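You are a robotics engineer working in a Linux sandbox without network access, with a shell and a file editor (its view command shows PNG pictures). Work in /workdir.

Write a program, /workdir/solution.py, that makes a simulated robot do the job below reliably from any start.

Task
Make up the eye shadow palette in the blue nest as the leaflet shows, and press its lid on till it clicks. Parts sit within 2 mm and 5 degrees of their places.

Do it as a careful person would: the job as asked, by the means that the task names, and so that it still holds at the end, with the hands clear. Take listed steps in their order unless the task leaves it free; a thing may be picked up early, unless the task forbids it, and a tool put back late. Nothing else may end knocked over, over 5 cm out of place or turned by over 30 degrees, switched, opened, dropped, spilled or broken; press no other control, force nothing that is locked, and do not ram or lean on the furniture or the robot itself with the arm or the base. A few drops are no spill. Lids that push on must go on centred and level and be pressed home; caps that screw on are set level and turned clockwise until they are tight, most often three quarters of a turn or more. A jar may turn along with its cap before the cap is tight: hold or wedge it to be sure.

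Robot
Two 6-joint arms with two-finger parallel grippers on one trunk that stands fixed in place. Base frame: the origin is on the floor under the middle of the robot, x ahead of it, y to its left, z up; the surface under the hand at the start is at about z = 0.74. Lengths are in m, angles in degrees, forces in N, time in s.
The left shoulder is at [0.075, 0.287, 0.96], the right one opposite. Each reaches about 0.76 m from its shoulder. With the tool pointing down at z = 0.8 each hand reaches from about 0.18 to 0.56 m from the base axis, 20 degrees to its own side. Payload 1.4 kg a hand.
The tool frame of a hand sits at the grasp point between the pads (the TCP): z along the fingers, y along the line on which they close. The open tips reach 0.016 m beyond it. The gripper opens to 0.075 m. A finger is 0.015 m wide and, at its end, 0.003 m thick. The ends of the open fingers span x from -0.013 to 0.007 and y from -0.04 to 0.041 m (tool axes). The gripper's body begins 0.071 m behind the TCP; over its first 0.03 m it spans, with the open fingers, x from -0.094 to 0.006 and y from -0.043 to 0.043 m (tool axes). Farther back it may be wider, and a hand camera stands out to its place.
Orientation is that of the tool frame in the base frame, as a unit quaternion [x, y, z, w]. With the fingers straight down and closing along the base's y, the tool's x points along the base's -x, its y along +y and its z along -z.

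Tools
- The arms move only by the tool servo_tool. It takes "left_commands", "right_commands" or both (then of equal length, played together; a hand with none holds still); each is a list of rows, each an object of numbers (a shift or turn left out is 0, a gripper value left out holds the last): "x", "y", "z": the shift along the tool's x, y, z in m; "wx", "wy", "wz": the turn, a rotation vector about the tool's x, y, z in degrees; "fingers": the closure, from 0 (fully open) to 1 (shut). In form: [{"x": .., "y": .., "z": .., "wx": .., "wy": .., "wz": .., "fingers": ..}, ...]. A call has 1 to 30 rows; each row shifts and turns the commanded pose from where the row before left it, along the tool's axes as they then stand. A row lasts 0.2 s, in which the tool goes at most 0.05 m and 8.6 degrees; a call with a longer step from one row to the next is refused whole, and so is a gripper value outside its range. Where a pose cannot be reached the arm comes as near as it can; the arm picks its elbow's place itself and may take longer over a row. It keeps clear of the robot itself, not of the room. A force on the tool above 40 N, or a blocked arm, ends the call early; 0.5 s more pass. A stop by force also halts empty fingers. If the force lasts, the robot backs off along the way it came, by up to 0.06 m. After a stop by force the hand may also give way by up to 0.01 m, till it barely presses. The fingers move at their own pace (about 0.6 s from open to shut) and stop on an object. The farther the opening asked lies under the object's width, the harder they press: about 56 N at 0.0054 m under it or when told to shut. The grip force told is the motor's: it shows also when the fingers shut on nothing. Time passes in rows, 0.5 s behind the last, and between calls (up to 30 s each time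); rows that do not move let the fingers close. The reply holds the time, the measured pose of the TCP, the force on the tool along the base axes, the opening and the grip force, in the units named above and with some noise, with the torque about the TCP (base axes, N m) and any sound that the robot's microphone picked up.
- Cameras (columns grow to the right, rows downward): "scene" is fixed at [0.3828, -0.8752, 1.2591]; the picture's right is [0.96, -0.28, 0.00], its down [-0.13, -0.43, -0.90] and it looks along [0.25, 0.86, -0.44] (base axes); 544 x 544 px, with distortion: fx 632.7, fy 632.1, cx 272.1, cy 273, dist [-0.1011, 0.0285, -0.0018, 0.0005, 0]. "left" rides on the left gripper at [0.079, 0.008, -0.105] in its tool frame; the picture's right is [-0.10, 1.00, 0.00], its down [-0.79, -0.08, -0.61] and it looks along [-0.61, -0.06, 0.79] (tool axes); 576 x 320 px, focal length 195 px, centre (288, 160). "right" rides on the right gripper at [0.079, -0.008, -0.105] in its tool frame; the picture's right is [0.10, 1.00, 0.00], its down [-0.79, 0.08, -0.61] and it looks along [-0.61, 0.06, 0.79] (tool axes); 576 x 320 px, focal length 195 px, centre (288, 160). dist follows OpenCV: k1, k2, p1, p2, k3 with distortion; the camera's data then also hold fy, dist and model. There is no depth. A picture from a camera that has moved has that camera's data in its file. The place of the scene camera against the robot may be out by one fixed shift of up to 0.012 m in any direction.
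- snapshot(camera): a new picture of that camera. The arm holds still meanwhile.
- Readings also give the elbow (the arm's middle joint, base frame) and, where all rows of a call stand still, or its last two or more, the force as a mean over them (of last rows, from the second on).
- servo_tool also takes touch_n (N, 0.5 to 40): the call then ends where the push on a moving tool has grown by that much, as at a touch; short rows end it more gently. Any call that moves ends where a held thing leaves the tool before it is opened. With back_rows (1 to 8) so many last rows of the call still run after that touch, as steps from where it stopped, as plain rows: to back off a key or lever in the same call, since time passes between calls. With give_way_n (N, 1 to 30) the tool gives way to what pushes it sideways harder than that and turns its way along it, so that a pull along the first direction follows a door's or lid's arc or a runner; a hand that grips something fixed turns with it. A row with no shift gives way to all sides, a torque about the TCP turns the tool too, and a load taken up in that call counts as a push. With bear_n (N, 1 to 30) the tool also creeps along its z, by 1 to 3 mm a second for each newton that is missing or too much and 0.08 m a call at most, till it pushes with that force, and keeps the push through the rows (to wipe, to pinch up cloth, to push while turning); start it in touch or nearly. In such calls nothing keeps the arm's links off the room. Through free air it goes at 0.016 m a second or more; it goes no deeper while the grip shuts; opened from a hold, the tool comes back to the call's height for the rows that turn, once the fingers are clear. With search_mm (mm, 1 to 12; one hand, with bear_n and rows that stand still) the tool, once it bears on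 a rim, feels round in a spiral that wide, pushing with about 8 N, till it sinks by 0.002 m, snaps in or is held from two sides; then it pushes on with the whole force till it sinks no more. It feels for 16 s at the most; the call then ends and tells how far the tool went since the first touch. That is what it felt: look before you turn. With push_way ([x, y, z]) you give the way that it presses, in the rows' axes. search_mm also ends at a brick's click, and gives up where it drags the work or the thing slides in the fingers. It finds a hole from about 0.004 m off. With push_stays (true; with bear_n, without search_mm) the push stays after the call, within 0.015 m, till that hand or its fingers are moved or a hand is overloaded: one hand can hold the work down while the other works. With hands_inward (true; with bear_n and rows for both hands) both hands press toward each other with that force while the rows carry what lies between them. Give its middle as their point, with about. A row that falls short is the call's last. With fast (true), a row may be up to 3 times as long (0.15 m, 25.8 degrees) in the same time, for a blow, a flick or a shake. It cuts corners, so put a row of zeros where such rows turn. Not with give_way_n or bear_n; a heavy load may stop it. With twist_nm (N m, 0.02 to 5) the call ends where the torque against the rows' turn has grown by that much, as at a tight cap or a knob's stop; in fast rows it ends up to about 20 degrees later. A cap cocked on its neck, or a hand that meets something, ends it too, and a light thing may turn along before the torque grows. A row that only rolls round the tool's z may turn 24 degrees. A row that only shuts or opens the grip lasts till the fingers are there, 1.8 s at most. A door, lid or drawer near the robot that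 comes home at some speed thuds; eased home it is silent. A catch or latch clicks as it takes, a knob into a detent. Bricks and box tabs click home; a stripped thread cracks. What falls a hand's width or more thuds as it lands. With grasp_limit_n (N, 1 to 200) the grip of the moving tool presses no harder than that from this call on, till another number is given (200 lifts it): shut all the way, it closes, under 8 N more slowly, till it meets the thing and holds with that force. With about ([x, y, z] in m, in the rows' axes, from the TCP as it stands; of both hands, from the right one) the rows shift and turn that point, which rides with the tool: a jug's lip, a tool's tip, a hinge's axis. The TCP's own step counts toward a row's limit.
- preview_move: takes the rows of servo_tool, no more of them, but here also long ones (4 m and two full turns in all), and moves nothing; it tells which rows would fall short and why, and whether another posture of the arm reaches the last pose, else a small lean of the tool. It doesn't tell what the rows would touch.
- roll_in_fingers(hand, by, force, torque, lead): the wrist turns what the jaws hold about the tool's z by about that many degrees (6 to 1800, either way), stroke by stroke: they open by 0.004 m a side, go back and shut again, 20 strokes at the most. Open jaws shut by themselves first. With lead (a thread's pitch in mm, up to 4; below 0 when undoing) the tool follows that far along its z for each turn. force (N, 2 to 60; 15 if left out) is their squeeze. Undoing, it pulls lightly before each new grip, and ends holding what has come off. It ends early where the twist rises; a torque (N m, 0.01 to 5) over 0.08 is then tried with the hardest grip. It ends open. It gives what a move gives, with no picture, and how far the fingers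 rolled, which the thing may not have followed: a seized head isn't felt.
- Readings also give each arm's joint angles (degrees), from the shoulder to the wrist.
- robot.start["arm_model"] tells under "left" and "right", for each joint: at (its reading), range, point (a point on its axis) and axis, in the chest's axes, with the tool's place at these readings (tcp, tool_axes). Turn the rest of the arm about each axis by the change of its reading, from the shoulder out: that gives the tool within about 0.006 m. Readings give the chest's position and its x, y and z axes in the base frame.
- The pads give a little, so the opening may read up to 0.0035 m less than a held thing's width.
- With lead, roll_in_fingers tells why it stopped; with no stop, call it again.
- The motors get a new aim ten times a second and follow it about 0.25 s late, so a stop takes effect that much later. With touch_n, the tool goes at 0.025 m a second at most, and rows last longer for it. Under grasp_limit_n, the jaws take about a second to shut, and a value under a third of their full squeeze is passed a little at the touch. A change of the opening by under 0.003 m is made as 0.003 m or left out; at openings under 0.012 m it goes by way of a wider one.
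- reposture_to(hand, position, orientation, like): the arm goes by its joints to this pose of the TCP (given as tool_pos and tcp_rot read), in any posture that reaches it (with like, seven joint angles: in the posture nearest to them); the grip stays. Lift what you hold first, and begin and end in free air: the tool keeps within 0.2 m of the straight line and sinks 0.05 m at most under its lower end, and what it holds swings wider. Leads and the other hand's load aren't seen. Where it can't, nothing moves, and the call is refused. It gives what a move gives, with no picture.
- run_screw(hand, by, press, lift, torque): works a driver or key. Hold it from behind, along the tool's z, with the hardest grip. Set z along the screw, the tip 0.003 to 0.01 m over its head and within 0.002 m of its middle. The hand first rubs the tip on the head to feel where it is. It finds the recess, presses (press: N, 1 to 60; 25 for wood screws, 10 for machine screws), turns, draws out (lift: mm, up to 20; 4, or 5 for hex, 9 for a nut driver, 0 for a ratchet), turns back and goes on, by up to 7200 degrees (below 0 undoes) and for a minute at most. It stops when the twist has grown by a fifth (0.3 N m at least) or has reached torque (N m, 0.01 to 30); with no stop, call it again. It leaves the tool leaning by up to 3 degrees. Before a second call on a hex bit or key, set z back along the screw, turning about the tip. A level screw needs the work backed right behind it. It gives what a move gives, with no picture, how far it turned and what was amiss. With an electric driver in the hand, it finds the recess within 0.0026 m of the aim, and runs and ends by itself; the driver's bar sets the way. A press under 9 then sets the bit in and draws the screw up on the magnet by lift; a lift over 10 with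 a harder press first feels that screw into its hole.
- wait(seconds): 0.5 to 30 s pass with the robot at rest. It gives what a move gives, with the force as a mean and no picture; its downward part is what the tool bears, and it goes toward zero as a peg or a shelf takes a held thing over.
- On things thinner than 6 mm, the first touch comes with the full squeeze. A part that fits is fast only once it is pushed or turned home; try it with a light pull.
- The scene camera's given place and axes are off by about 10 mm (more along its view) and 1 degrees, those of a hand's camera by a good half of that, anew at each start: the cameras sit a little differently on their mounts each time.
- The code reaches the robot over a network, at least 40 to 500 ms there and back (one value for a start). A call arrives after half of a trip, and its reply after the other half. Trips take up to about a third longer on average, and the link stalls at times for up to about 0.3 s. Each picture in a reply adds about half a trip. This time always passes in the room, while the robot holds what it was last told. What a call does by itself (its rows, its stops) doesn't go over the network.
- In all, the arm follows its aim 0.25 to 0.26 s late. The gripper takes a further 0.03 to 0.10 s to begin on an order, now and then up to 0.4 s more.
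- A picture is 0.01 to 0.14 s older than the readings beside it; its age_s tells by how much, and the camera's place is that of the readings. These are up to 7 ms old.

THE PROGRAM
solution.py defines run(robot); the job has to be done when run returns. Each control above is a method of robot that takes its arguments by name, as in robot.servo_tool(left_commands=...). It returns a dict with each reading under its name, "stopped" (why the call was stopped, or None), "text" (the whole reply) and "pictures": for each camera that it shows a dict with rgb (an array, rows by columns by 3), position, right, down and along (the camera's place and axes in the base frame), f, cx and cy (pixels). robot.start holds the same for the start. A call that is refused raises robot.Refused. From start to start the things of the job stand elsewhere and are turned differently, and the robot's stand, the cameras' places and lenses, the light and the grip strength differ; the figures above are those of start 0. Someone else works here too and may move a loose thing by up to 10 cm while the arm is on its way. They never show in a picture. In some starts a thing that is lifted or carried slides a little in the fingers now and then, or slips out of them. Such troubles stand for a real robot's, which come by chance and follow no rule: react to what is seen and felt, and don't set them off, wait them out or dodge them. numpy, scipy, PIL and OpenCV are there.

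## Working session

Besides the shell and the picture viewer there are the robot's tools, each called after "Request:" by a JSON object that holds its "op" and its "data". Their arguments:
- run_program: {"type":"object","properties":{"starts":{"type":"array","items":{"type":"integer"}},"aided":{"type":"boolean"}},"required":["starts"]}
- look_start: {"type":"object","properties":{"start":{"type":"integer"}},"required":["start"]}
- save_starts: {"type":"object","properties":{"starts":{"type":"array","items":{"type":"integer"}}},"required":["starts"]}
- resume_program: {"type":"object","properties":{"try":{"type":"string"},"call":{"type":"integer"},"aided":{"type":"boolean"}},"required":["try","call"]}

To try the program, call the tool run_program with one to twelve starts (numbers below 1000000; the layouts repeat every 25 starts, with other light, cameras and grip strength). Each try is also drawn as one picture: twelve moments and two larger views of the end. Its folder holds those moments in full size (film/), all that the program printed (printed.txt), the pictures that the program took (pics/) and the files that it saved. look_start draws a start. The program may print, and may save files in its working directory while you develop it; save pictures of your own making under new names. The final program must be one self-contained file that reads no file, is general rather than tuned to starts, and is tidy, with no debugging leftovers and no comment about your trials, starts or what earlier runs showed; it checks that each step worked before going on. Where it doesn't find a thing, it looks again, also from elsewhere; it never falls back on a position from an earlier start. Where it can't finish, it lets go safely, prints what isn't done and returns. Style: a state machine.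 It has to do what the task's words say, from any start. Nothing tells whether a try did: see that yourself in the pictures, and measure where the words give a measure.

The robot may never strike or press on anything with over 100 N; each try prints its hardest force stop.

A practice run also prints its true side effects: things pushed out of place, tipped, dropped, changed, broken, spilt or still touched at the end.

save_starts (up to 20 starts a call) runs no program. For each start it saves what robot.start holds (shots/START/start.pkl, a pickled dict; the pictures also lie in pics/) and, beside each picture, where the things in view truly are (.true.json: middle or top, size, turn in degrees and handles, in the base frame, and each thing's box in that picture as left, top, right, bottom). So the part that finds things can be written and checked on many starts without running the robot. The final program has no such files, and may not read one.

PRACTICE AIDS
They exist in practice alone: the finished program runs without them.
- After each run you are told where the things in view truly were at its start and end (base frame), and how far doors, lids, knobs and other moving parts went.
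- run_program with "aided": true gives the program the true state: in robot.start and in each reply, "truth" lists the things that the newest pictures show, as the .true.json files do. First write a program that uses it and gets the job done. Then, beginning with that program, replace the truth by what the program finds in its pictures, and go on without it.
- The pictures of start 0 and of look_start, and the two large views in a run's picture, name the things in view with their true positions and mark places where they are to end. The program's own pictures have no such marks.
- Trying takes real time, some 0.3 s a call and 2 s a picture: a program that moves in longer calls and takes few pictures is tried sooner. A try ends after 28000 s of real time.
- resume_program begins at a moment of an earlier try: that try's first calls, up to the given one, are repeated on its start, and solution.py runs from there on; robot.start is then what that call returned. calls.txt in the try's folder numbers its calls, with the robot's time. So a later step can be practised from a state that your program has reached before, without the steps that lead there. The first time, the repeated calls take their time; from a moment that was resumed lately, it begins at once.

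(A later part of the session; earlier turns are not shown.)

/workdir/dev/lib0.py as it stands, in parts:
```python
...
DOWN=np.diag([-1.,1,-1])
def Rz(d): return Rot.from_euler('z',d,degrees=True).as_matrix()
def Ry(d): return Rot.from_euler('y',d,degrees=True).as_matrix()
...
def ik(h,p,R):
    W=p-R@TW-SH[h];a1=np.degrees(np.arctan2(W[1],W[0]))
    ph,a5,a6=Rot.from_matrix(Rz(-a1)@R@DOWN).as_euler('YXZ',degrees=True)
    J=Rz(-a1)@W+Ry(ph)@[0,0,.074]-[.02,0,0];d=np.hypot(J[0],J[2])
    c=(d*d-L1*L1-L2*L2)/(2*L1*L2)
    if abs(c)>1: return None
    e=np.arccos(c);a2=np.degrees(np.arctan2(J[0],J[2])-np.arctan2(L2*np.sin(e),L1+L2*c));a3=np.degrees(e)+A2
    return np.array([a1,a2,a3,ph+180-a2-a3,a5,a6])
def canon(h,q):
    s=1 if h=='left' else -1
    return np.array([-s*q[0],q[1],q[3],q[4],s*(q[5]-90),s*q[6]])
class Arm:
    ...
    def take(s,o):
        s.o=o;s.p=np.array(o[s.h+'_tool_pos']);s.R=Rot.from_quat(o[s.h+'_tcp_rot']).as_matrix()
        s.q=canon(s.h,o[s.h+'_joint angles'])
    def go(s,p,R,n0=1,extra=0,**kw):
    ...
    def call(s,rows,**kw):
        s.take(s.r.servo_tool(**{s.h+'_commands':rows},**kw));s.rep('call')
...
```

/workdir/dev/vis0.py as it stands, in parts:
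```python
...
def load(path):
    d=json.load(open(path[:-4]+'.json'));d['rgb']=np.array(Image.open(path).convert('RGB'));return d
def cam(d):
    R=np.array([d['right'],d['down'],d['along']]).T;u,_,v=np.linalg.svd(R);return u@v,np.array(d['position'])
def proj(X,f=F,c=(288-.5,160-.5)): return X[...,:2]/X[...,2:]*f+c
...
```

Request:
{"op": "run_program", "data": {"starts": [0,2,4], "aided": true}}

```text
start 0: the program crashed; ended at 116 s after 83 calls; force stops 0; side effects: none; picture: runs/006_start0/film.png
truly, at the start (base frame, m): palette nest middle [0.453, 0.017, 0.748], turned 25.0 degrees; palette case middle [0.41, 0.376, 0.757], turned -88.0 degrees; palette insert middle [0.498, 0.379, 0.757], turned -88.0 degrees; eye shadow pan middle [0.64, -0.218, 0.756], turned -92.0 degrees; eye shadow pan middle [0.638, -0.286, 0.756], turned -92.0 degrees; eye shadow pan middle [0.636, -0.354, 0.756], turned -92.0 degrees; eye shadow pan middle [0.56, -0.216, 0.756], turned -92.0 degrees; eye shadow pan middle [0.558, -0.284, 0.756], turned -92.0 degrees; eye shadow pan middle [0.556, -0.352, 0.756], turned -92.0 degrees; shadow applicator middle [0.473, -0.281, 0.756], turned -92.0 degrees; palette lid middle [0.586, 0.383, 0.757], turned -88.0 degrees; yellow t-shirt middle [0.31, -0.586, 0.775], its own corners (two of the hem, then the upper outer ends) [[0.305, -0.667, 0.742], [0.287, -0.591, 0.741], [0.408, -0.57, 0.741], [0.237, -0.647, 0.743]], the middle of its top edge [0.362, -0.494, 0.742], 17% lying open; second palette tray middle [0.553, -0.284, 0.746], turned -92.0 degrees
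truly, at the end (base frame, m): palette nest middle [0.453, 0.017, 0.748], turned 25.0 degrees; palette case middle [0.41, 0.376, 0.757], turned -88.0 degrees; palette insert middle [0.498, 0.379, 0.757], turned -88.0 degrees; eye shadow pan middle [0.64, -0.218, 0.756], turned -92.0 degrees; eye shadow pan middle [0.638, -0.286, 0.756], turned -92.0 degrees; eye shadow pan middle [0.636, -0.354, 0.756], turned -92.0 degrees; eye shadow pan middle [0.56, -0.216, 0.756], turned -92.0 degrees; eye shadow pan middle [0.558, -0.284, 0.756], turned -92.0 degrees; eye shadow pan middle [0.556, -0.352, 0.756], turned -92.0 degrees; shadow applicator middle [0.473, -0.281, 0.756], turned -92.0 degrees; palette lid middle [0.586, 0.383, 0.757], turned -88.0 degrees; second palette tray middle [0.553, -0.284, 0.746], turned -92.0 degrees; first palette tray middle [0.498, 0.379, 0.75], turned -88.0 degrees; palette leaflet middle [0.81, -0.28, 0.873], turned -90.0 degrees
UNREACHABLE [0.4764 0.0358 0.81  ] None
Traceback (most recent call last):
  File "solution.py", line 35, in run
    q[j]+=k*[.12,.2,.3,.3,.3,.3][j];a.go(*fk(h,q))
    ~^^^
TypeError: 'NoneType' object is not subscriptable

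start 2: the program ran to its end; ended at 186 s after 182 calls; force stops 0; side effects: none; picture: runs/006_start2/film.png
truly, at the start (base frame, m): palette nest middle [0.397, 0.038, 0.748], turned -102.0 degrees; palette case middle [0.46, 0.411, 0.757], turned -109.0 degrees; palette insert middle [0.544, 0.382, 0.757], turned -109.0 degrees; eye shadow pan middle [0.61, -0.244, 0.756], turned -89.0 degrees; eye shadow pan middle [0.611, -0.312, 0.756], turned -89.0 degrees; eye shadow pan middle [0.613, -0.38, 0.756], turned -89.0 degrees; eye shadow pan middle [0.53, -0.245, 0.756], turned -89.0 degrees; eye shadow pan middle [0.531, -0.313, 0.756], turned -89.0 degrees; eye shadow pan middle [0.533, -0.381, 0.756], turned -89.0 degrees; shadow applicator middle [0.446, -0.315, 0.756], turned -89.0 degrees; palette lid middle [0.627, 0.353, 0.757], turned -109.0 degrees; yellow t-shirt middle [0.31, -0.686, 0.775], its own corners (two of the hem, then the upper outer ends) [[0.305, -0.767, 0.742], [0.287, -0.691, 0.741], [0.408, -0.67, 0.741], [0.237, -0.747, 0.743]], the middle of its top edge [0.362, -0.594, 0.742], 17% lying open; second palette tray middle [0.526, -0.313, 0.746], turned -89.0 degrees; first palette tray middle [0.544, 0.382, 0.75], turned -109.0 degrees
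truly, at the end (base frame, m): palette nest middle [0.397, 0.038, 0.748], turned -102.0 degrees; palette case middle [0.46, 0.411, 0.757], turned -109.0 degrees; palette insert middle [0.544, 0.382, 0.757], turned -109.0 degrees; eye shadow pan middle [0.61, -0.244, 0.756], turned -89.0 degrees; eye shadow pan middle [0.611, -0.312, 0.756], turned -89.0 degrees; eye shadow pan middle [0.613, -0.38, 0.756], turned -89.0 degrees; eye shadow pan middle [0.53, -0.245, 0.756], turned -89.0 degrees; eye shadow pan middle [0.531, -0.313, 0.756], turned -89.0 degrees; eye shadow pan middle [0.533, -0.381, 0.756], turned -89.0 degrees; shadow applicator middle [0.446, -0.315, 0.756], turned -89.0 degrees; palette lid middle [0.627, 0.353, 0.757], turned -109.0 degrees; second palette tray middle [0.526, -0.313, 0.746], turned -89.0 degrees; first palette tray middle [0.544, 0.382, 0.75], turned -109.0 degrees; yellow t-shirt middle [0.31, -0.686, 0.775], its own corners (two of the hem, then the upper outer ends) [[0.305, -0.767, 0.742], [0.287, -0.691, 0.741], [0.408, -0.67, 0.741], [0.237, -0.747, 0.743]], the middle of its top edge [0.362, -0.594, 0.742], 17% lying open

start 4: the program ran to its end; ended at 203 s after 182 calls; force stops 0; side effects: none; picture: runs/006_start4/film.png
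truly, at the start (base frame, m): palette nest middle [0.384, -0.093, 0.748], turned -175.0 degrees; palette case middle [0.455, 0.262, 0.757], turned -75.0 degrees; palette insert middle [0.54, 0.284, 0.757], turned -75.0 degrees; eye shadow pan middle [0.607, -0.286, 0.756], turned -80.0 degrees; eye shadow pan middle [0.619, -0.353, 0.756], turned -80.0 degrees; eye shadow pan middle [0.631, -0.42, 0.756], turned -80.0 degrees; eye shadow pan middle [0.529, -0.3, 0.756], turned -80.0 degrees; eye shadow pan middle [0.54, -0.367, 0.756], turned -80.0 degrees; eye shadow pan middle [0.552, -0.434, 0.756], turned -80.0 degrees; shadow applicator middle [0.456, -0.381, 0.756], turned -80.0 degrees; palette lid middle [0.625, 0.307, 0.757], turned -75.0 degrees; yellow t-shirt middle [0.31, -0.736, 0.775], its own corners (two of the hem, then the upper outer ends) [[0.305, -0.817, 0.742], [0.287, -0.741, 0.741], [0.408, -0.72, 0.741], [0.237, -0.797, 0.743]], the middle of its top edge [0.362, -0.644, 0.742], 17% lying open; first palette tray middle [0.54, 0.284, 0.75], turned -75.0 degrees; second palette tray middle [0.535, -0.368, 0.746], turned -80.0 degrees
truly, at the end (base frame, m): palette nest middle [0.384, -0.093, 0.748], turned -175.0 degrees; palette case middle [0.455, 0.262, 0.757], turned -75.0 degrees; palette insert middle [0.54, 0.284, 0.757], turned -75.0 degrees; eye shadow pan middle [0.607, -0.286, 0.756], turned -80.0 degrees; eye shadow pan middle [0.619, -0.353, 0.756], turned -80.0 degrees; eye shadow pan middle [0.631, -0.42, 0.756], turned -80.0 degrees; eye shadow pan middle [0.529, -0.3, 0.756], turned -80.0 degrees; eye shadow pan middle [0.54, -0.367, 0.756], turned -80.0 degrees; eye shadow pan middle [0.552, -0.434, 0.756], turned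 -80.0 degrees; shadow applicator middle [0.456, -0.381, 0.756], turned -80.0 degrees; palette lid middle [0.625, 0.307, 0.757], turned -75.0 degrees; second palette tray middle [0.535, -0.368, 0.746], turned -80.0 degrees; first palette tray middle [0.54, 0.284, 0.75], turned -75.0 degrees; gift box middle [0.19, 0.69, 0.885], turned 0.0 degrees
```

```bash
cd /workdir; cat > /tmp/g.py <<'E'
import sys; sys.path.insert(0,'/workdir/dev')
from vis0 import *
from lib0 import *
L=pickle.load(open('runs/006_start4/log.pkl','rb'))
ims=[]
for tag,h,cp,cR,o in L:
    if tag=='finger':
        im=o['pictures'][h]['rgb'];print(h,o[h+'_gripper_width'],end='; ')
        if h=='left': im=im[:,::-1]
        ims.append((255*(im[120:,110:470]/255)**.55).astype('u1'))
Image.fromarray(np.vstack([np.hstack([ims[i],ims[i+6]]) for i in (0,3,5)])).resize((1620,1350),Image.BICUBIC).save('/tmp/a.png')
print()
for s in (2,4):
  L=pickle.load(open(f'runs/006_start{s}/log.pkl','rb'))
  for j in range(6):
    S=[l for l in L if l[0]=='step%d'%j];h='right'
    c=np.array([ik(h,l[2],l[3]) for l in S]);m=np.array([ik(h,np.array(l[4][h+'_tool_pos']),Rot.from_quat(l[4][h+'_tcp_rot']).as_matrix()) for l in S]);r=np.array([canon(h,l[4][h+'_joint angles']) for l in S])
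    print(j,'cmd',(c[:,j]-c[0,j]).round(2));print('  mea',(r[:,j]-c[0,j]).round(2),'others std',r.std(0).round(2))
E
python3 /tmp/g.py | tr -s ' '
```

```text
Traceback (most recent call last):
  File "/tmp/g.py", line 8, in <module>
    im=o['pictures'][h]['rgb'];print(h,o[h+'_gripper_width'],end='; ')
                                       ~^^^^^^^^^^^^^^^^^^^^
KeyError: 'left_gripper_width'
```

View /tmp/a.png

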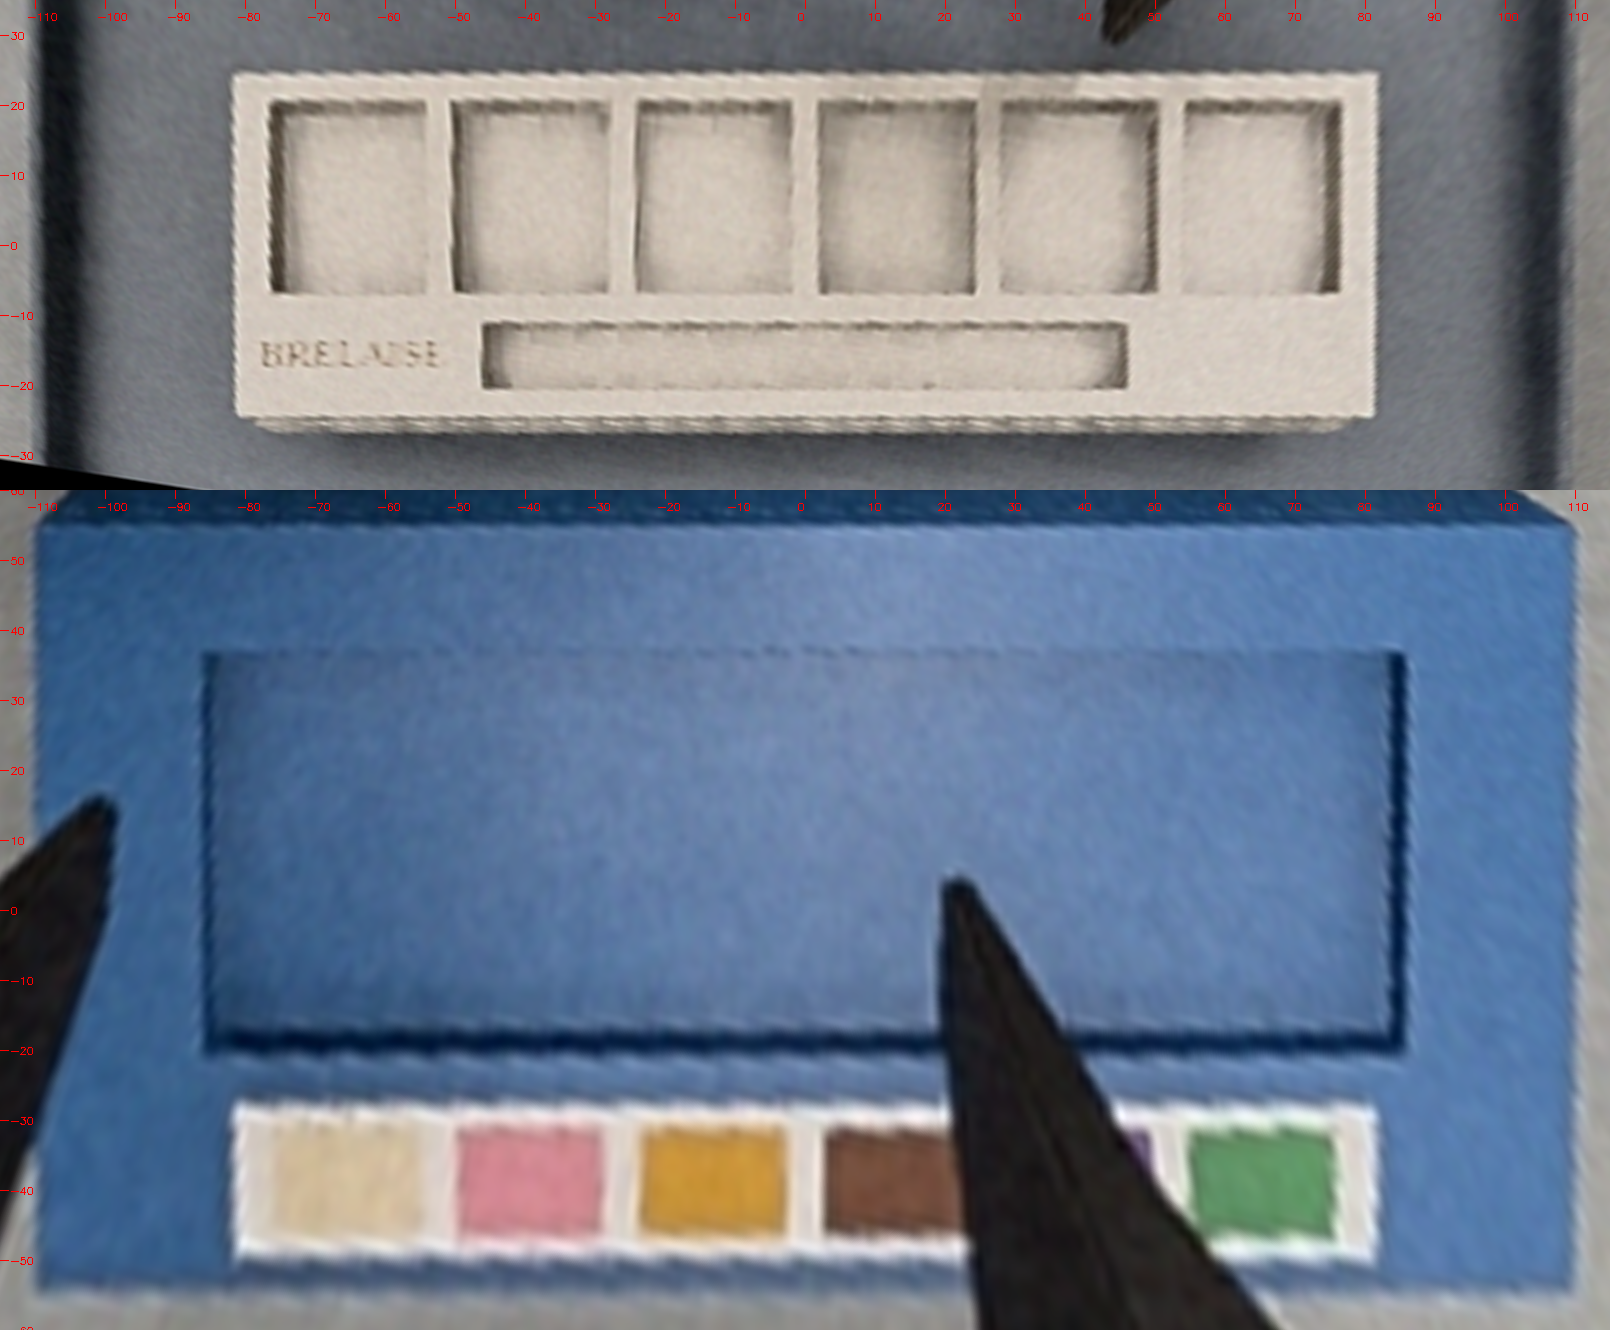

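```bash
cd /workdir; cat > /tmp/g.py <<'E'
import sys; sys.path.insert(0,'/workdir/dev')
from vis0 import *
from lib0 import *
L=pickle.load(open('runs/006_start4/log.pkl','rb'))
print(L[0][4].keys())
ims=[]
for tag,h,cp,cR,o in L:
    if tag=='finger':
        im=o['pictures'][h]['rgb']
        if h=='left': im=im[:,::-1]
        ims.append((255*(im[120:,110:470]/255)**.55).astype('u1'))
Image.fromarray(np.vstack([np.hstack([ims[i],ims[i+6]]) for i in (0,3,5)])).resize((1440,1200),Image.BICUBIC).save('/tmp/a.png')
for h in('left','right'):
  Rs=[];ps=[]
  for i in range(30):
    S=pickle.load(open(f'shots/{i}/start.pkl','rb'));Rc,pc=cam(S['pictures'][h]);R=Rot.from_quat(S[h+'_tcp_rot']).as_matrix()
    Rs.append(R.T@Rc);ps.append(R.T@(pc-S[h+'_tool_pos']))
  print(h,np.mean(Rs,0).round(5).tolist(),np.std(Rs,0).max(),np.mean(ps,0)*1e3,np.std(ps,0)*1e3)
MR,MP=Rot.from_matrix(np.mean(Rs,0)).as_matrix(),np.mean(ps,0)
def tool(o):
    if 'right_tool_pos' in o: return np.array(o['right_tool_pos']),Rot.from_quat(o['right_tcp_rot']).as_matrix()
    Rc,pc=cam(o['pictures']['right']);R=Rc@MR.T;return pc-R@MP,R
for s in (2,4):
  L=pickle.load(open(f'runs/006_start{s}/log.pkl','rb'))
  for j in range(6):
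    S=[l for l in L if l[0]=='step%d'%j];h='right'
    c=np.array([ik(h,l[2],l[3]) for l in S]);m=np.array([ik(h,*tool(l[4])) for l in S])
    if s==2: print(j,'cmd',(c[:,j]-c[0,j]).round(2))
    print(j,'  mea',(m[:,j]-c[0,j]).round(2),'std',m.std(0).round(2),'pictures' in S[0][4] and list(S[0][4]['pictures']))
E
python3 /tmp/g.py | tr -s ' '
```

```text
dict_keys(['stopped', 'text', 'taken', 'truth', 'pictures'])
left [[-0.09781, -0.78705, -0.60909], [0.9952, -0.07738, -0.05982], [-6e-05, -0.61202, 0.79084]] 0.0011282323724623134 [ 79.4536 7.8068 -104.8254] [0.7519 0.6692 0.173 ]
right [[0.09766, -0.78695, -0.60923], [0.99522, 0.07708, 0.05996], [-0.00022, -0.61218, 0.79072]] 0.0010919298250514698 [ 79.1285 -7.9483 -103.6704] [1.2216 0.6 1.2589]
0 cmd [ 0. 0.12 0.24 0.36 0.48 0.36 0.24 0.12 0. -0.12 -0.24 -0.36 -0.48 -0.36 -0.24 -0.12]
0 mea [ 0.16 0.29 0.2 0.4 0.4 0.4 0.27 0.26 0.16 0.1 0.01 -0.18 -0.33 -0.29 -0.18 -0.24] std [0.25 0.14 0.6 0.31 0.05 0.09] []
1 cmd [ 0. 0.2 0.4 0.6 0.8 0.6 0.4 0.2 0. -0.2 -0.4 -0.6 -0.8 -0.6 -0.4 -0.2]
1 mea [0.34 0.39 0.89 0.94 1.31 1.61 1.27 1.49 1.19 1.05 1.01 0.44 0.57 0.57 0.55 0.73] std [0.05 0.39 0.49 0.34 0.12 0.04] []
2 cmd [ 0. 0.3 0.6 0.9 1.2 0.9 0.6 0.3 0. -0.3 -0.6 -0.9 -1.2 -0.9 -0.6 -0.3]
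2 mea [-1.71 -1.27 -0.53 -0.4 0.55 -0.53 -0.15 -1.48 -0.23 -0.49 -1.42 -3.01 -3.83 -1.98 -2.51 -2.45] std [0.05 0.28 1.15 0.38 0.04 0.05] []
3 cmd [ 0. 0.3 0.6 0.9 1.2 0.9 0.6 0.3 0. -0.3 -0.6 -0.9 -1.2 -0.9 -0.6 -0.3]
3 mea [ 1.39 1.03 1.29 1.4 1.71 1.95 1.85 0.76 1.25 0.21 0.83 0.42 0.22 0.69 0.15 -0.06] std [0.09 0.2 0.61 0.62 0.02 0.07] []
4 cmd [ 0. 0.3 0.6 0.9 1.2 0.9 0.6 0.3 0. -0.3 -0.6 -0.9 -1.2 -0.9 -0.6 -0.3]
4 mea [-0.36 0. 0.35 0.54 0.79 0.69 0.64 0.37 0.38 -0.18 -0.24 -0.42 -1.06 -0.78 -0.85 -0.5 ] std [0.09 0.15 0.63 0.41 0.57 0.05] []
5 cmd [ 0. 0.3 0.6 0.9 1.2 0.9 0.6 0.3 0. -0.3 -0.6 -0.9 -1.2 -0.9 -0.6 -0.3]
5 mea [-0.33 -0.06 0.2 0.37 0.58 0.6 0.56 0.18 0.29 -0.04 -0.3 -0.7 -0.7 -0.56 -0.56 -0.57] std [0.05 0.14 0.64 0.36 0.12 0.46] []
0 mea [ 0.01 0.08 0.27 0.25 0.41 0.12 0.26 0.28 0.08 0.02 -0.1 -0.18 -0.36 -0.3 -0.09 -0.06] std [0.21 0.07 0.09 0.09 0.04 0.1 ] []
1 mea [ 0.16 0.23 0.15 0.24 0.42 0.46 0.34 0.28 0.29 0.24 0.2 0.13 -0.37 -0.39 -0.33 -0.38] std [0.08 0.29 0.19 0.19 0.09 0.06] []
2 mea [-0.32 0.21 0.34 0.52 0.91 0.68 0.49 0.32 0. -0.36 -0.92 -1.05 -1.35 -1.28 -0.65 -0.15] std [0.09 0.05 0.7 0.15 0.08 0.05] []
3 mea [-0.01 -0.13 0.5 0.3 1.63 0.81 0.83 0.55 0.09 0.31 -0.19 -0.6 -0.94 -1.08 -0.82 -0.29] std [0.1 0.06 0.21 0.7 0.07 0.04] []
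4 mea [-0.18 0.24 0.28 0.8 0.72 0.72 0.57 0.56 0.24 -0.04 -0.34 -0.43 -0.69 -0.9 -0.89 -0.37] std [0.09 0.05 0.12 0.15 0.56 0.05] []
5 mea [-0.02 -0.03 0.3 0.55 0.84 0.83 0.81 0.55 0.32 -0.07 -0.4 -0.7 -0.9 -0.85 -0.86 -0.51] std [0.05 0.02 0.04 0.05 0.05 0.61] []
```

View /tmp/a.png

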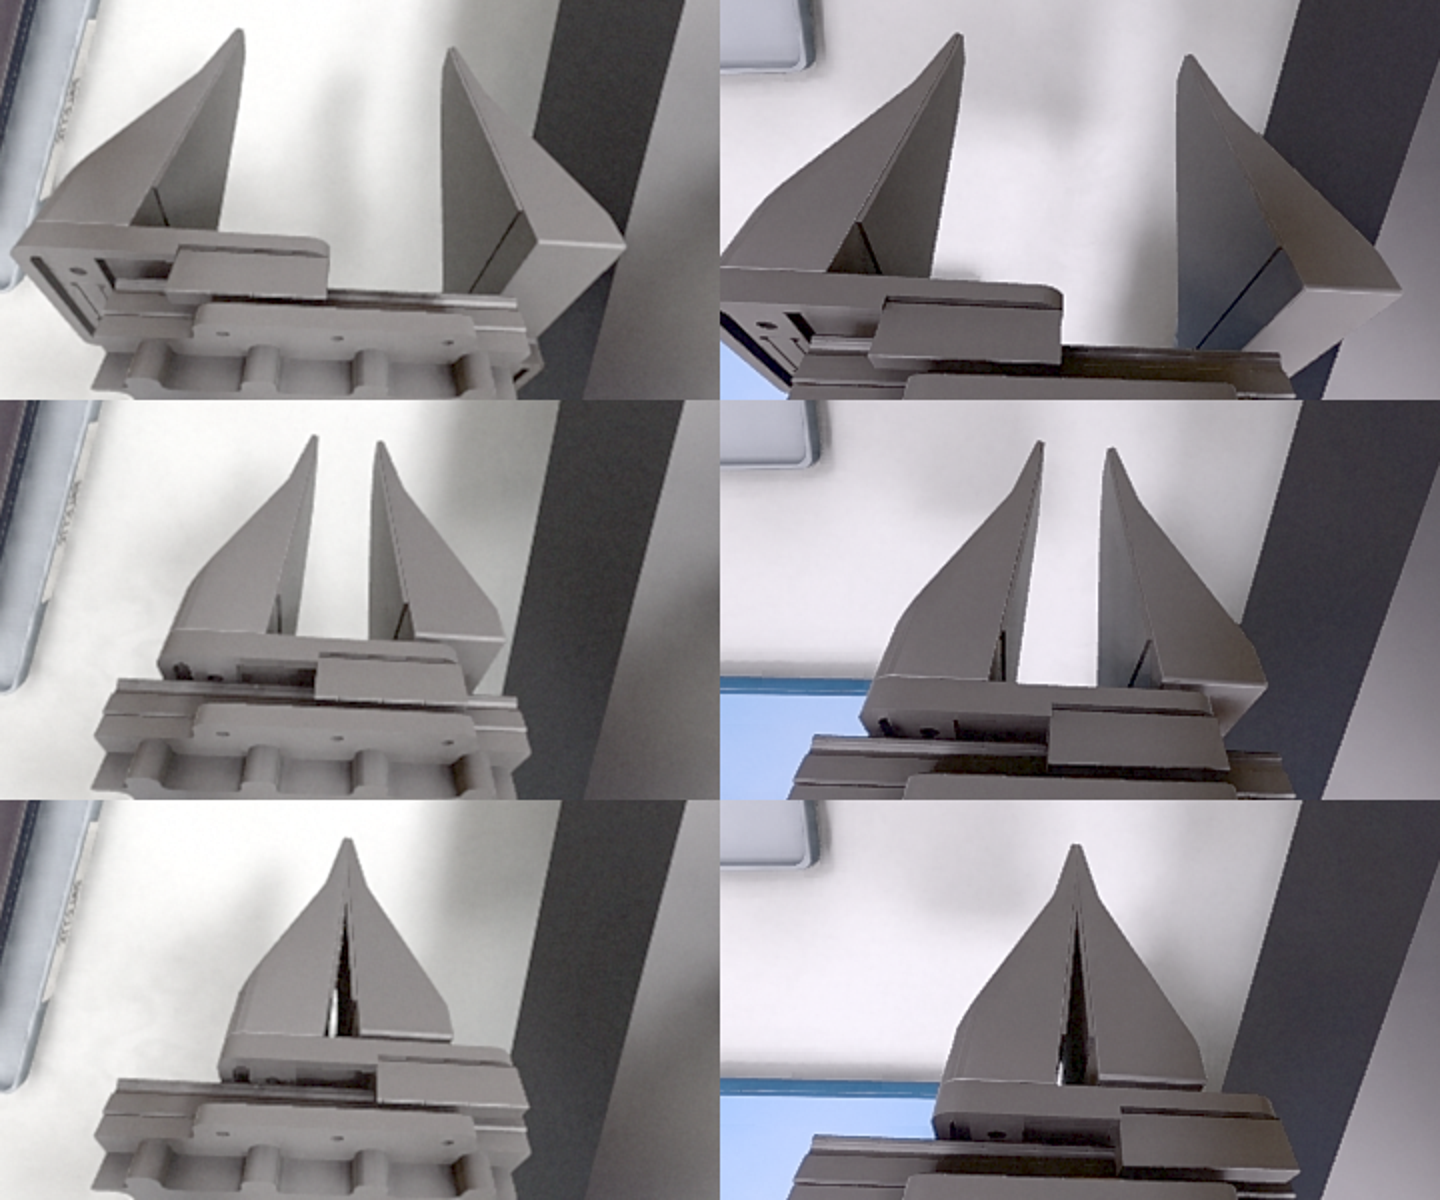

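```bash
cd /workdir; cat > solution.py <<'E'
import sys; sys.path.insert(0,'/workdir/dev')
from lib0 import *
def run(robot):
    a=Arm(robot,'right');a.quiet=True
    R=Rz(40)@DOWN@Ry(-10);p=np.array([.42,-.05,.83]);a.go(p,R,extra=2)
    out=open('out.txt','w')
    def show(n,E):
        E=np.array(E)*1e3;print(n,'mean',E.mean(0).round(2),'std',E.std(0).round(2),'dstd',np.diff(E,axis=0).std(0).round(2),file=out);print('   y',E[:,1].round(1),file=out)
    def test(n,f,k=14):
        E=[]
        for i in range(k): f(i);E.append(a.p-a.cp)
        show(n,E)
    test('zero',lambda i:a.call([{}]))
    test('zero5',lambda i:a.call([{}]*5))
    test('tiny',lambda i:a.go(a.cp+[0,1e-5,0],R))
    test('0.3',lambda i:a.go(a.cp+[0,3e-4,0],R))
    test('0.3x5',lambda i:a.go(a.cp+[0,3e-4,0],R,n0=5))
    test('0.3+3',lambda i:a.go(a.cp+[0,3e-4,0],R,extra=3))
    def wait(i): a.take(robot.wait(seconds=1))
    test('wait',wait,6)
    def fing(i): a.call([{'fingers':.5+.1*(i%2)}])
    test('fingers',fing)
    def desc(n,ex=0,**kw):
        def f(i): a.go(p+[0,0,.012],R);a.go(p,R,n0=n,extra=ex,**kw)
        return f
    test('desc1',desc(1));test('desc6',desc(6));test('desc6+3',desc(6,3));test('desc25',desc(25));test('desc touch',desc(3,touch_n=10))
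    def rp(i):
        a.go(p+[0,0,.012],R);a.take(robot.reposture_to(hand='right',position=p.tolist(),orientation=Rot.from_matrix(R).as_quat().tolist()));a.cp=p.copy()
    test('repost',rp,8)
    o=robot.snapshot(camera='right');d=o['pictures']['right'];print(a.R.T@(d['position']-a.p),o['text'],d['age_s'],file=out)
E
```

```text
(no output)
```

Request:
{"op": "run_program", "data": {"starts": [4]}}

```text
start 4: the program ran to its end; ended at 361 s after 262 calls; force stops 0; side effects: none; picture: runs/007_start4/film.png
truly, at the start (base frame, m): palette nest middle [0.384, -0.093, 0.748], turned -175.0 degrees; palette case middle [0.455, 0.262, 0.757], turned -75.0 degrees; palette insert middle [0.54, 0.284, 0.757], turned -75.0 degrees; eye shadow pan middle [0.607, -0.286, 0.756], turned -80.0 degrees; eye shadow pan middle [0.619, -0.353, 0.756], turned -80.0 degrees; eye shadow pan middle [0.631, -0.42, 0.756], turned -80.0 degrees; eye shadow pan middle [0.529, -0.3, 0.756], turned -80.0 degrees; eye shadow pan middle [0.54, -0.367, 0.756], turned -80.0 degrees; eye shadow pan middle [0.552, -0.434, 0.756], turned -80.0 degrees; shadow applicator middle [0.456, -0.381, 0.756], turned -80.0 degrees; palette lid middle [0.625, 0.307, 0.757], turned -75.0 degrees; yellow t-shirt middle [0.31, -0.736, 0.775], its own corners (two of the hem, then the upper outer ends) [[0.305, -0.817, 0.742], [0.287, -0.741, 0.741], [0.408, -0.72, 0.741], [0.237, -0.797, 0.743]], the middle of its top edge [0.362, -0.644, 0.742], 17% lying open; first palette tray middle [0.54, 0.284, 0.75], turned -75.0 degrees; second palette tray middle [0.535, -0.368, 0.746], turned -80.0 degrees
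truly, at the end (base frame, m): palette nest middle [0.384, -0.093, 0.748], turned -175.0 degrees; palette case middle [0.455, 0.262, 0.757], turned -75.0 degrees; palette insert middle [0.54, 0.284, 0.757], turned -75.0 degrees; eye shadow pan middle [0.607, -0.286, 0.756], turned -80.0 degrees; eye shadow pan middle [0.619, -0.353, 0.756], turned -80.0 degrees; eye shadow pan middle [0.631, -0.42, 0.756], turned -80.0 degrees; eye shadow pan middle [0.529, -0.3, 0.756], turned -80.0 degrees; eye shadow pan middle [0.54, -0.367, 0.756], turned -80.0 degrees; eye shadow pan middle [0.552, -0.434, 0.756], turned -80.0 degrees; shadow applicator middle [0.456, -0.381, 0.756], turned -80.0 degrees; palette lid middle [0.625, 0.307, 0.757], turned -75.0 degrees; second palette tray middle [0.535, -0.368, 0.746], turned -80.0 degrees; first palette tray middle [0.54, 0.284, 0.75], turned -75.0 degrees
```

```bash
cd /workdir; D=$(ls -d runs/*/ | tail -1); cat $D/out.txt | tr -s ' '
```

```text
zero mean [ 0.39 -0.04 1.89] std [0.16 0.06 0.06] dstd [0.08 0.07 0.07]
 y [ 0. -0.1 -0.1 -0.1 -0.1 -0.1 -0.1 -0.1 0.1 0. 0. 0. 0. 0. ]
zero5 mean [ 0.04 -0.19 1.56] std [0.06 0.14 0.15] dstd [0.04 0.06 0.05]
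 y [ 0. 0. -0.1 -0.1 -0.1 -0.1 -0.1 -0.2 -0.2 -0.2 -0.4 -0.4 -0.4 -0.4]
tiny mean [-0.06 -0.56 1.21] std [0.05 0.07 0.07] dstd [0.03 0.03 0.04]
 y [-0.4 -0.4 -0.5 -0.5 -0.6 -0.6 -0.6 -0.6 -0.6 -0.6 -0.6 -0.6 -0.6 -0.6]
0.3 mean [-0.05 -1.26 1.55] std [0.35 0.36 0.23] dstd [0.34 0.35 0.27]
 y [-0.9 -1. -1.1 -0.9 -1.2 -0.7 -1. -1. -1.3 -1.5 -1.8 -2.1 -1.2 -1.4]
0.3x5 mean [ 0.54 -3.43 1.79] std [0.06 1.11 0.03] dstd [0.04 0.04 0.03]
 y [-1.6 -1.9 -2.2 -2.4 -2.7 -3. -3.2 -3.5 -3.8 -4.1 -4.4 -4.6 -4.9 -5.2]
0.3+3 mean [ 1.36 -5.07 2.65] std [0.37 0.44 0.29] dstd [0.34 0.54 0.16]
 y [-5.1 -4.7 -5. -5.1 -5.3 -4.9 -5.2 -5.4 -5.6 -5.9 -4.2 -4.4 -4.7 -4.9]
wait mean [ 1.3 -4.84 2.9 ] std [0. 0.08 0. ] dstd [0. 0.05 0. ]
 y [-4.9 -4.9 -4.8 -4.8 -4.7 -4.7]
fingers mean [ 1.18 -4.91 2.13] std [0.24 0.2 0.4 ] dstd [0.17 0.2 0.18]
 y [-4.7 -4.7 -4.7 -4.6 -4.7 -4.7 -5.2 -5.2 -5. -5. -4.8 -5. -4.8 -5.1]
desc1 mean [ 1.25 -4.14 3.39] std [0.34 0.44 0.46] dstd [0.47 0.61 0.51]
 y [-4.1 -5. -4.7 -4.2 -4. -3.7 -4.5 -3.8 -4.1 -4.5 -4.1 -4.2 -3.1 -4. ]
desc6 mean [ 1.36 -4.26 2.48] std [0.56 0.47 0.62] dstd [0.63 0.68 0.81]
 y [-4.2 -5.4 -4.2 -4.7 -4.1 -4.1 -4.1 -4.7 -4.6 -3.8 -3.5 -4.4 -3.7 -4.1]
desc6+3 mean [ 1.75 -4.15 -0.54] std [0.45 0.31 1.06] dstd [0.63 0.41 0.76]
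 y [-3.8 -4. -4.4 -4.3 -3.8 -4.6 -4.9 -4. -4. -4.2 -4.1 -3.8 -4. -4.2]
desc25 mean [ 0.4 -5.16 -7.34] std [1.02 0.69 3.32] dstd [0.61 0.35 0.68]
 y [-4. -4. -4.6 -4.7 -5. -4.7 -5. -5.4 -5.5 -5.4 -6.1 -6.2 -5.6 -6.1]
desc touch mean [ -0.84 -6.27 -12.08] std [0.53 0.44 0.41] dstd [0.65 0.61 0.54]
 y [-5.9 -6. -6.1 -6.3 -6.5 -6. -6.4 -6.4 -5.9 -7.2 -7.1 -5.7 -5.8 -6.5]
repost mean [1.73 0.2 3.16] std [0.52 0.75 0.96] dstd [1. 1.19 1.24]
 y [-1. 0.7 -0.1 0.2 1. 0.7 -0.9 1. ]
[ 0.0803 -0.0084 -0.1046] taken 0.036
```

```bash
cd /workdir
cat > /tmp/g.py <<'E'
import sys; sys.path.insert(0,'/workdir/dev')
from vis0 import *
from lib0 import *
MR=Rot.from_matrix([[0.09773,-0.787,-0.60916],[0.99521,0.07723,0.0599],[-0.0001,-0.6121,0.79078]]).as_matrix();MP=np.array([79.4,-7.9,-104.7])
print(Rot.from_matrix(MR).as_euler('ZYX',degrees=True))
L=pickle.load(open('runs/006_start4/log.pkl','rb'))
W=75*(1-np.array([0,.25,.5,.72,.9,1]))
for hand in('left','right'):
  ims=[o['pictures'][h]['rgb'].astype('f4').mean(2) for tag,h,cp,cR,o in L if tag=='finger' and h==hand]
  if hand=='left': ims=[i[:,::-1].copy() for i in ims]
  print(hand)
  # rays: angle th from tool z toward -x, slope s = y/range
  for th in list(np.arange(28,40,.75))+list(np.arange(40,62,2.)):
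    s=np.arange(-1.3,1.3,.001);d=np.stack([-np.sin(np.radians(th))+0*s,s,np.cos(np.radians(th))+0*s],1)
    uv=proj(d@MR).astype('f4');X=[]
    for im,w in zip(ims,W):
        v=cv2.remap(im,uv[None,:,0],uv[None,:,1],cv2.INTER_LINEAR)[0]
        mid=np.abs(s)<.9;t=.5*(np.percentile(v[np.abs(s)<.3],95)+np.percentile(v[np.abs(s)<.5],1));k=np.nonzero(np.diff((v<max(t,110)).astype(int)))[0]
        X.append(s[k][np.abs(s[k])<1.2])
    out=[]
    for nm,idx,sg,use in(('Lo',0,-1,[0,1,2,3]),('Li',1,-1,[0,1,2,3]),('Ri',2,1,[0,1,2,3]),('Ro',3,1,[1,2,3,4])):
        try:
            ss=np.array([X[i][-5:][idx] if len(X[i])>=5 else np.nan for i in use]);c=np.polyfit(sg*W[use]/2,ss,1);r=1/c[0]
            out.append('%s x%6.1f z%6.1f y%5.1f e%.1f'%(nm,MP[0]-r*np.sin(np.radians(th)),MP[2]+r*np.cos(np.radians(th)),MP[1]+c[1]*r,np.std(np.polyval(c,sg*W[use]/2)-ss)*r))
        except Exception as e: pass
    if out and 'nan' not in out[0]: print(th,' | '.join(out))
  break
E
python3 /tmp/g.py 2>&1 | head -40
```

```text
[ 84.3913   0.0056 -37.7415]
left
28.0 Lo x  -6.0 z  56.0 y-179.4 e7.9 | Li x-1586.1 z3027.7 y-2122.6 e8.0 | Ri x2068.7 z-3846.0 y2488.5 e-7.9 | Ro x13629.7 z-25589.0 y15815.3 e-8.5
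31.75 Lo x  52.1 z -60.6 y  3.0 e5.1 | Li x  51.0 z -58.7 y  3.8 e5.0 | Ri x 124.8 z-178.0 y-36.9 e-12.5 | Ro x   5.2 z  15.1 y -0.7 e0.2
32.5 Lo x  49.8 z -58.2 y  2.3 e4.8 | Li x  50.7 z -59.7 y  3.9 e5.0 | Ri x 124.9 z-176.1 y-36.4 e-12.5 | Ro x   6.6 z   9.6 y -0.4 e0.1
33.25 Lo x  55.7 z -68.6 y  0.5 e3.8 | Li x  56.9 z -70.4 y  2.0 e3.9 | Ri x 112.3 z-154.9 y-28.4 e-5.0 | Ro x 138.3 z-194.5 y-30.4 e-11.8
34.0 Lo x  55.1 z -68.7 y  0.2 e3.7 | Li x  56.6 z -70.9 y  2.1 e3.9 | Ri x 112.2 z-153.4 y-28.2 e-4.9 | Ro x 138.2 z-191.9 y-30.9 e-11.8
34.75 Lo x  54.8 z -69.3 y -0.2 e4.2 | Li x  56.5 z -71.7 y  2.0 e4.3 | Ri x 112.1 z-151.9 y-28.0 e-4.9 | Ro x 138.4 z-189.8 y-31.3 e-11.8
35.5 Lo x  54.2 z -69.4 y -0.5 e4.2 | Li x  56.2 z -72.2 y  2.0 e4.3 | Ri x 112.1 z-150.5 y-27.8 e-4.8 | Ro x 138.3 z-187.2 y-31.7 e-11.9
36.25 Lo x  53.3 z -69.2 y -0.7 e3.6 | Li x  55.7 z -72.3 y  2.1 e3.9 | Ri x 111.9 z-149.0 y-27.6 e-4.9 | Ro x 137.6 z-184.0 y-32.0 e-11.8
37.0 Lo x  53.0 z -69.7 y -1.1 e4.1 | Li x  55.5 z -73.0 y  2.0 e4.3 | Ri x 111.7 z-147.5 y-27.5 e-4.8 | Ro x 137.3 z-181.6 y-32.3 e-11.7
37.75 Lo x  52.3 z -69.7 y -1.4 e4.1 | Li x  55.2 z -73.5 y  2.0 e4.3 | Ri x 111.5 z-146.1 y-27.4 e-4.8 | Ro x 137.4 z-179.6 y-32.7 e-11.9
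38.5 Lo x  42.6 z -58.4 y-14.2 e8.6 | Li x  46.8 z -63.7 y -9.5 e8.6 | Ri x 119.8 z-155.5 y-20.4 e-4.1 | Ro x 121.7 z-157.9 y-24.2 e-4.5
39.25 Lo x  41.4 z -58.2 y-14.9 e8.6 | Li x  46.3 z -64.2 y -9.5 e8.6 | Ri x 119.2 z-153.5 y-20.1 e-4.2 | Ro x 120.8 z-155.4 y-24.5 e-4.6
40.0 Lo x  39.3 z -57.0 y-15.8 e8.6 | Li x  45.3 z -64.1 y -9.6 e8.7 | Ri x 118.7 z-151.5 y-19.8 e-4.2 | Ro x 119.9 z-152.9 y-24.8 e-4.6
42.0 Lo x  36.6 z -57.2 y-17.8 e8.5 | Li x  43.4 z -64.7 y -9.6 e8.6 | Ri x 117.3 z-146.8 y-19.2 e-4.4 | Ro x 117.8 z-147.3 y-25.6 e-4.6
44.0 Lo x 964.8 z-1021.5 y830.6 e-6.8 | Li x-3023.9 z3108.8 y-2762.9 e4.2 | Ri x 154.5 z-182.5 y  2.9 e-0.2 | Ro x 128.1 z-155.1 y-21.4 e-4.4
46.0 Lo x-935.3 z 875.2 y-898.6 e5.3 | Li x-1098.8 z1033.1 y-1030.0 e5.0 | Ri x 154.7 z-177.4 y  5.3 e-0.1 | Ro x 126.0 z-149.7 y-21.9 e-4.7
48.0 Lo x-410.1 z 336.0 y-326.0 e92.0 | Li x-388.3 z 316.4 y-227.1 e155.7 | Ri x 162.4 z-179.4 y-21.0 e-32.8 | Ro x   0.8 z -33.9 y 12.2 e21.9
50.0 Lo x  61.0 z -89.3 y  5.6 e7.6 | Li x  60.8 z -89.1 y  9.2 e4.3 | Ri x  99.0 z-121.1 y-28.9 e-2.8 | Ro x 120.9 z-139.5 y-36.9 e-10.1
52.0 Lo x  65.5 z -93.8 y  6.7 e4.0 | Li x  62.3 z -91.3 y  9.8 e3.7 | Ri x  98.0 z-119.2 y-29.1 e-2.7 | Ro x 118.5 z-135.3 y-37.4 e-10.0
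54.0 Lo x  45.2 z -79.8 y-20.8 e8.6 | Li x  42.9 z -78.2 y -9.5 e8.5 | Ri x 112.2 z-128.5 y-17.2 e-5.0 | Ro x 110.0 z-127.0 y-27.9 e-4.6
56.0 Lo x  43.5 z -80.5 y-21.6 e8.6 | Li x  41.5 z -79.2 y -9.8 e8.7 | Ri x 112.1 z-126.7 y-17.2 e-5.0 | Ro x 109.9 z-125.3 y-28.0 e-4.6
58.0 Lo x  42.5 z -81.6 y-13.3 e3.5 | Li x  40.7 z -80.5 y -7.6 e6.7 | Ri x 111.8 z-124.9 y-17.2 e-4.9 | Ro x 110.1 z-123.9 y-28.1 e-4.6
60.0 Lo x  59.3 z -93.1 y  6.8 e3.9 | Li x  54.6 z -90.4 y  7.3 e4.8 | Ri x 105.5 z-119.8 y-24.5 e-4.3 | Ro x 136.6 z-137.7 y-40.4 e-4.6
```

```bash
cd /workdir; python3 - <<'E'
s=open('/tmp/g.py').read()
s=s.replace("X.append(s[k][np.abs(s[k])<1.2])","c=s[k];l=list(c[c<s0][::-1])+[np.nan]*2;r=list(c[c>s0])+[np.nan]*2;X.append([l[1],l[0],r[0],r[1]])")
s=s.replace("X[i][-5:][idx] if len(X[i])>=5 else np.nan","X[i][idx]").replace("uv=proj(d@MR)","s0=.05+(th-31)*.001;uv=proj(d@MR)").replace("max(t,110)","110").replace("list(np.arange(28,40,.75))+list(np.arange(40,62,2.))","[31.25,31.5,31.75,32,32.5,33,34,35,36,37,38,39,40,42,44,46,48,50,52,54,56,58]").replace("[1,2,3,4]","[1,2,3]")
open('/tmp/g.py','w').write(s)
E
python3 /tmp/g.py 2>&1 | head -40 | tr -s ' '
```

```text
[ 84.3913 0.0056 -37.7415]
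left
31.25 Lo x-2973.1 z4925.7 y-3507.3 e7.8 | Li x-2629.5 z4359.4 y-3050.6 e10.4 | Ri x-2885.1 z4780.7 y1901.3 e26.5 | Ro x nan z nan y nan enan
31.5 Lo x-2357.1 z3871.4 y-2783.3 e6.6 | Li x-2668.7 z4379.8 y-3075.5 e8.3 | Ri x 612.2 z-974.1 y-366.1 e-11.5 | Ro x nan z nan y nan enan
31.75 Lo x 4.1 z 16.9 y -5.9 e0.2 | Li x 3.0 z 18.7 y -5.0 e0.2 | Ri x 1.7 z 20.9 y -1.4 e0.1 | Ro x 6.3 z 13.4 y -2.0 e0.2
32 Lo x 4.1 z 15.8 y -6.3 e0.2 | Li x 2.6 z 18.1 y -4.4 e0.1 | Ri x 1.0 z 20.8 y -2.2 e0.2 | Ro x 4.6 z 15.0 y -0.9 e0.2
32.5 Lo x 4.2 z 13.3 y -6.7 e0.2 | Li x 1.1 z 18.3 y -4.3 e0.1 | Ri x -0.8 z 21.1 y -2.2 e0.2 | Ro x 4.2 z 13.4 y -0.3 e0.2
33 Lo x 4.0 z 11.4 y -7.2 e0.1 | Li x -0.8 z 18.8 y -4.4 e0.1 | Ri x -2.1 z 20.8 y -2.3 e0.1 | Ro x 4.9 z 10.0 y -0.2 e0.2
34 Lo x 4.4 z 6.5 y -7.9 e0.1 | Li x -4.0 z 19.0 y -4.5 e0.2 | Ri x -5.0 z 20.4 y -2.4 e0.2 | Ro x 5.8 z 4.4 y 0.3 e0.1
35 Lo x 3.8 z 3.2 y -8.8 e0.2 | Li x -7.2 z 18.9 y -4.6 e0.2 | Ri x -8.1 z 20.2 y -2.4 e0.2 | Ro x 6.7 z -0.8 y 0.9 e0.0
36 Lo x 3.9 z -0.8 y -9.5 e0.1 | Li x -8.7 z 16.6 y -4.5 e0.1 | Ri x -10.1 z 18.4 y -2.5 e0.1 | Ro x 7.4 z -5.7 y 1.3 e0.0
37 Lo x 4.2 z -4.9 y-10.1 e0.1 | Li x -10.7 z 14.8 y -4.6 e0.1 | Ri x -11.7 z 16.2 y -2.5 e0.1 | Ro x 7.7 z -9.6 y 2.0 e0.0
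38 Lo x 4.9 z -9.3 y-10.5 e0.1 | Li x -12.7 z 13.2 y -4.6 e0.1 | Ri x -14.5 z 15.5 y -2.3 e0.2 | Ro x nan z nan y nan enan
39 Lo x 4.6 z -12.3 y-11.8 e0.1 | Li x -14.3 z 11.0 y -4.6 e0.1 | Ri x -16.1 z 13.2 y -2.3 e0.2 | Ro x nan z nan y nan enan
40 Lo x 4.5 z -15.5 y-13.3 e0.2 | Li x -15.4 z 8.3 y -4.4 e0.1 | Ri x -17.5 z 10.7 y -2.5 e0.2 | Ro x nan z nan y nan enan
42 Lo x 4.4 z -21.4 y-15.9 e0.1 | Li x -18.6 z 4.2 y -4.4 e0.1 | Ri x -20.3 z 6.0 y -2.8 e0.1 | Ro x nan z nan y nan enan
44 Lo x 4.4 z -27.0 y-18.4 e0.1 | Li x -22.2 z 0.5 y -4.6 e0.1 | Ri x -24.4 z 2.8 y -2.4 e0.0 | Ro x 6.5 z -29.2 y 10.6 e0.1
46 Lo x 4.4 z -32.3 y-20.6 e0.1 | Li x -26.0 z -2.9 y -4.9 e0.1 | Ri x -28.1 z -0.9 y -2.1 e0.1 | Ro x 4.8 z -32.6 y 13.5 e0.2
48 Lo x 4.4 z -37.2 y-22.7 e0.2 | Li x -28.9 z -7.2 y -5.0 e0.1 | Ri x -31.3 z -5.0 y -2.0 e0.1 | Ro x 3.2 z -36.1 y 16.2 e0.2
50 Lo x 4.4 z -41.7 y-24.7 e0.1 | Li x -32.5 z -10.8 y -5.2 e0.2 | Ri x -34.7 z -9.0 y -1.9 e0.1 | Ro x nan z nan y nan enan
52 Lo x 4.3 z -46.1 y-26.3 e0.2 | Li x -36.6 z -14.1 y -5.5 e0.1 | Ri x -38.8 z -12.4 y -1.5 e0.2 | Ro x nan z nan y nan enan
54 Lo x 3.8 z -49.8 y-27.5 e0.1 | Li x -39.7 z -18.2 y -5.6 e0.1 | Ri x -40.5 z -17.6 y -1.7 e0.2 | Ro x nan z nan y nan enan
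56 Lo x 4.0 z -53.9 y-27.6 e0.2 | Li x -44.1 z -21.4 y -6.0 e0.1 | Ri x -44.1 z -21.4 y -1.6 e0.1 | Ro x nan z nan y nan enan
58 Lo x 5.5 z -58.5 y-26.9 e0.4 | Li x -46.7 z -25.9 y -6.0 e0.1 | Ri x -48.1 z -25.0 y -1.2 e0.1 | Ro x nan z nan y nan enan
```

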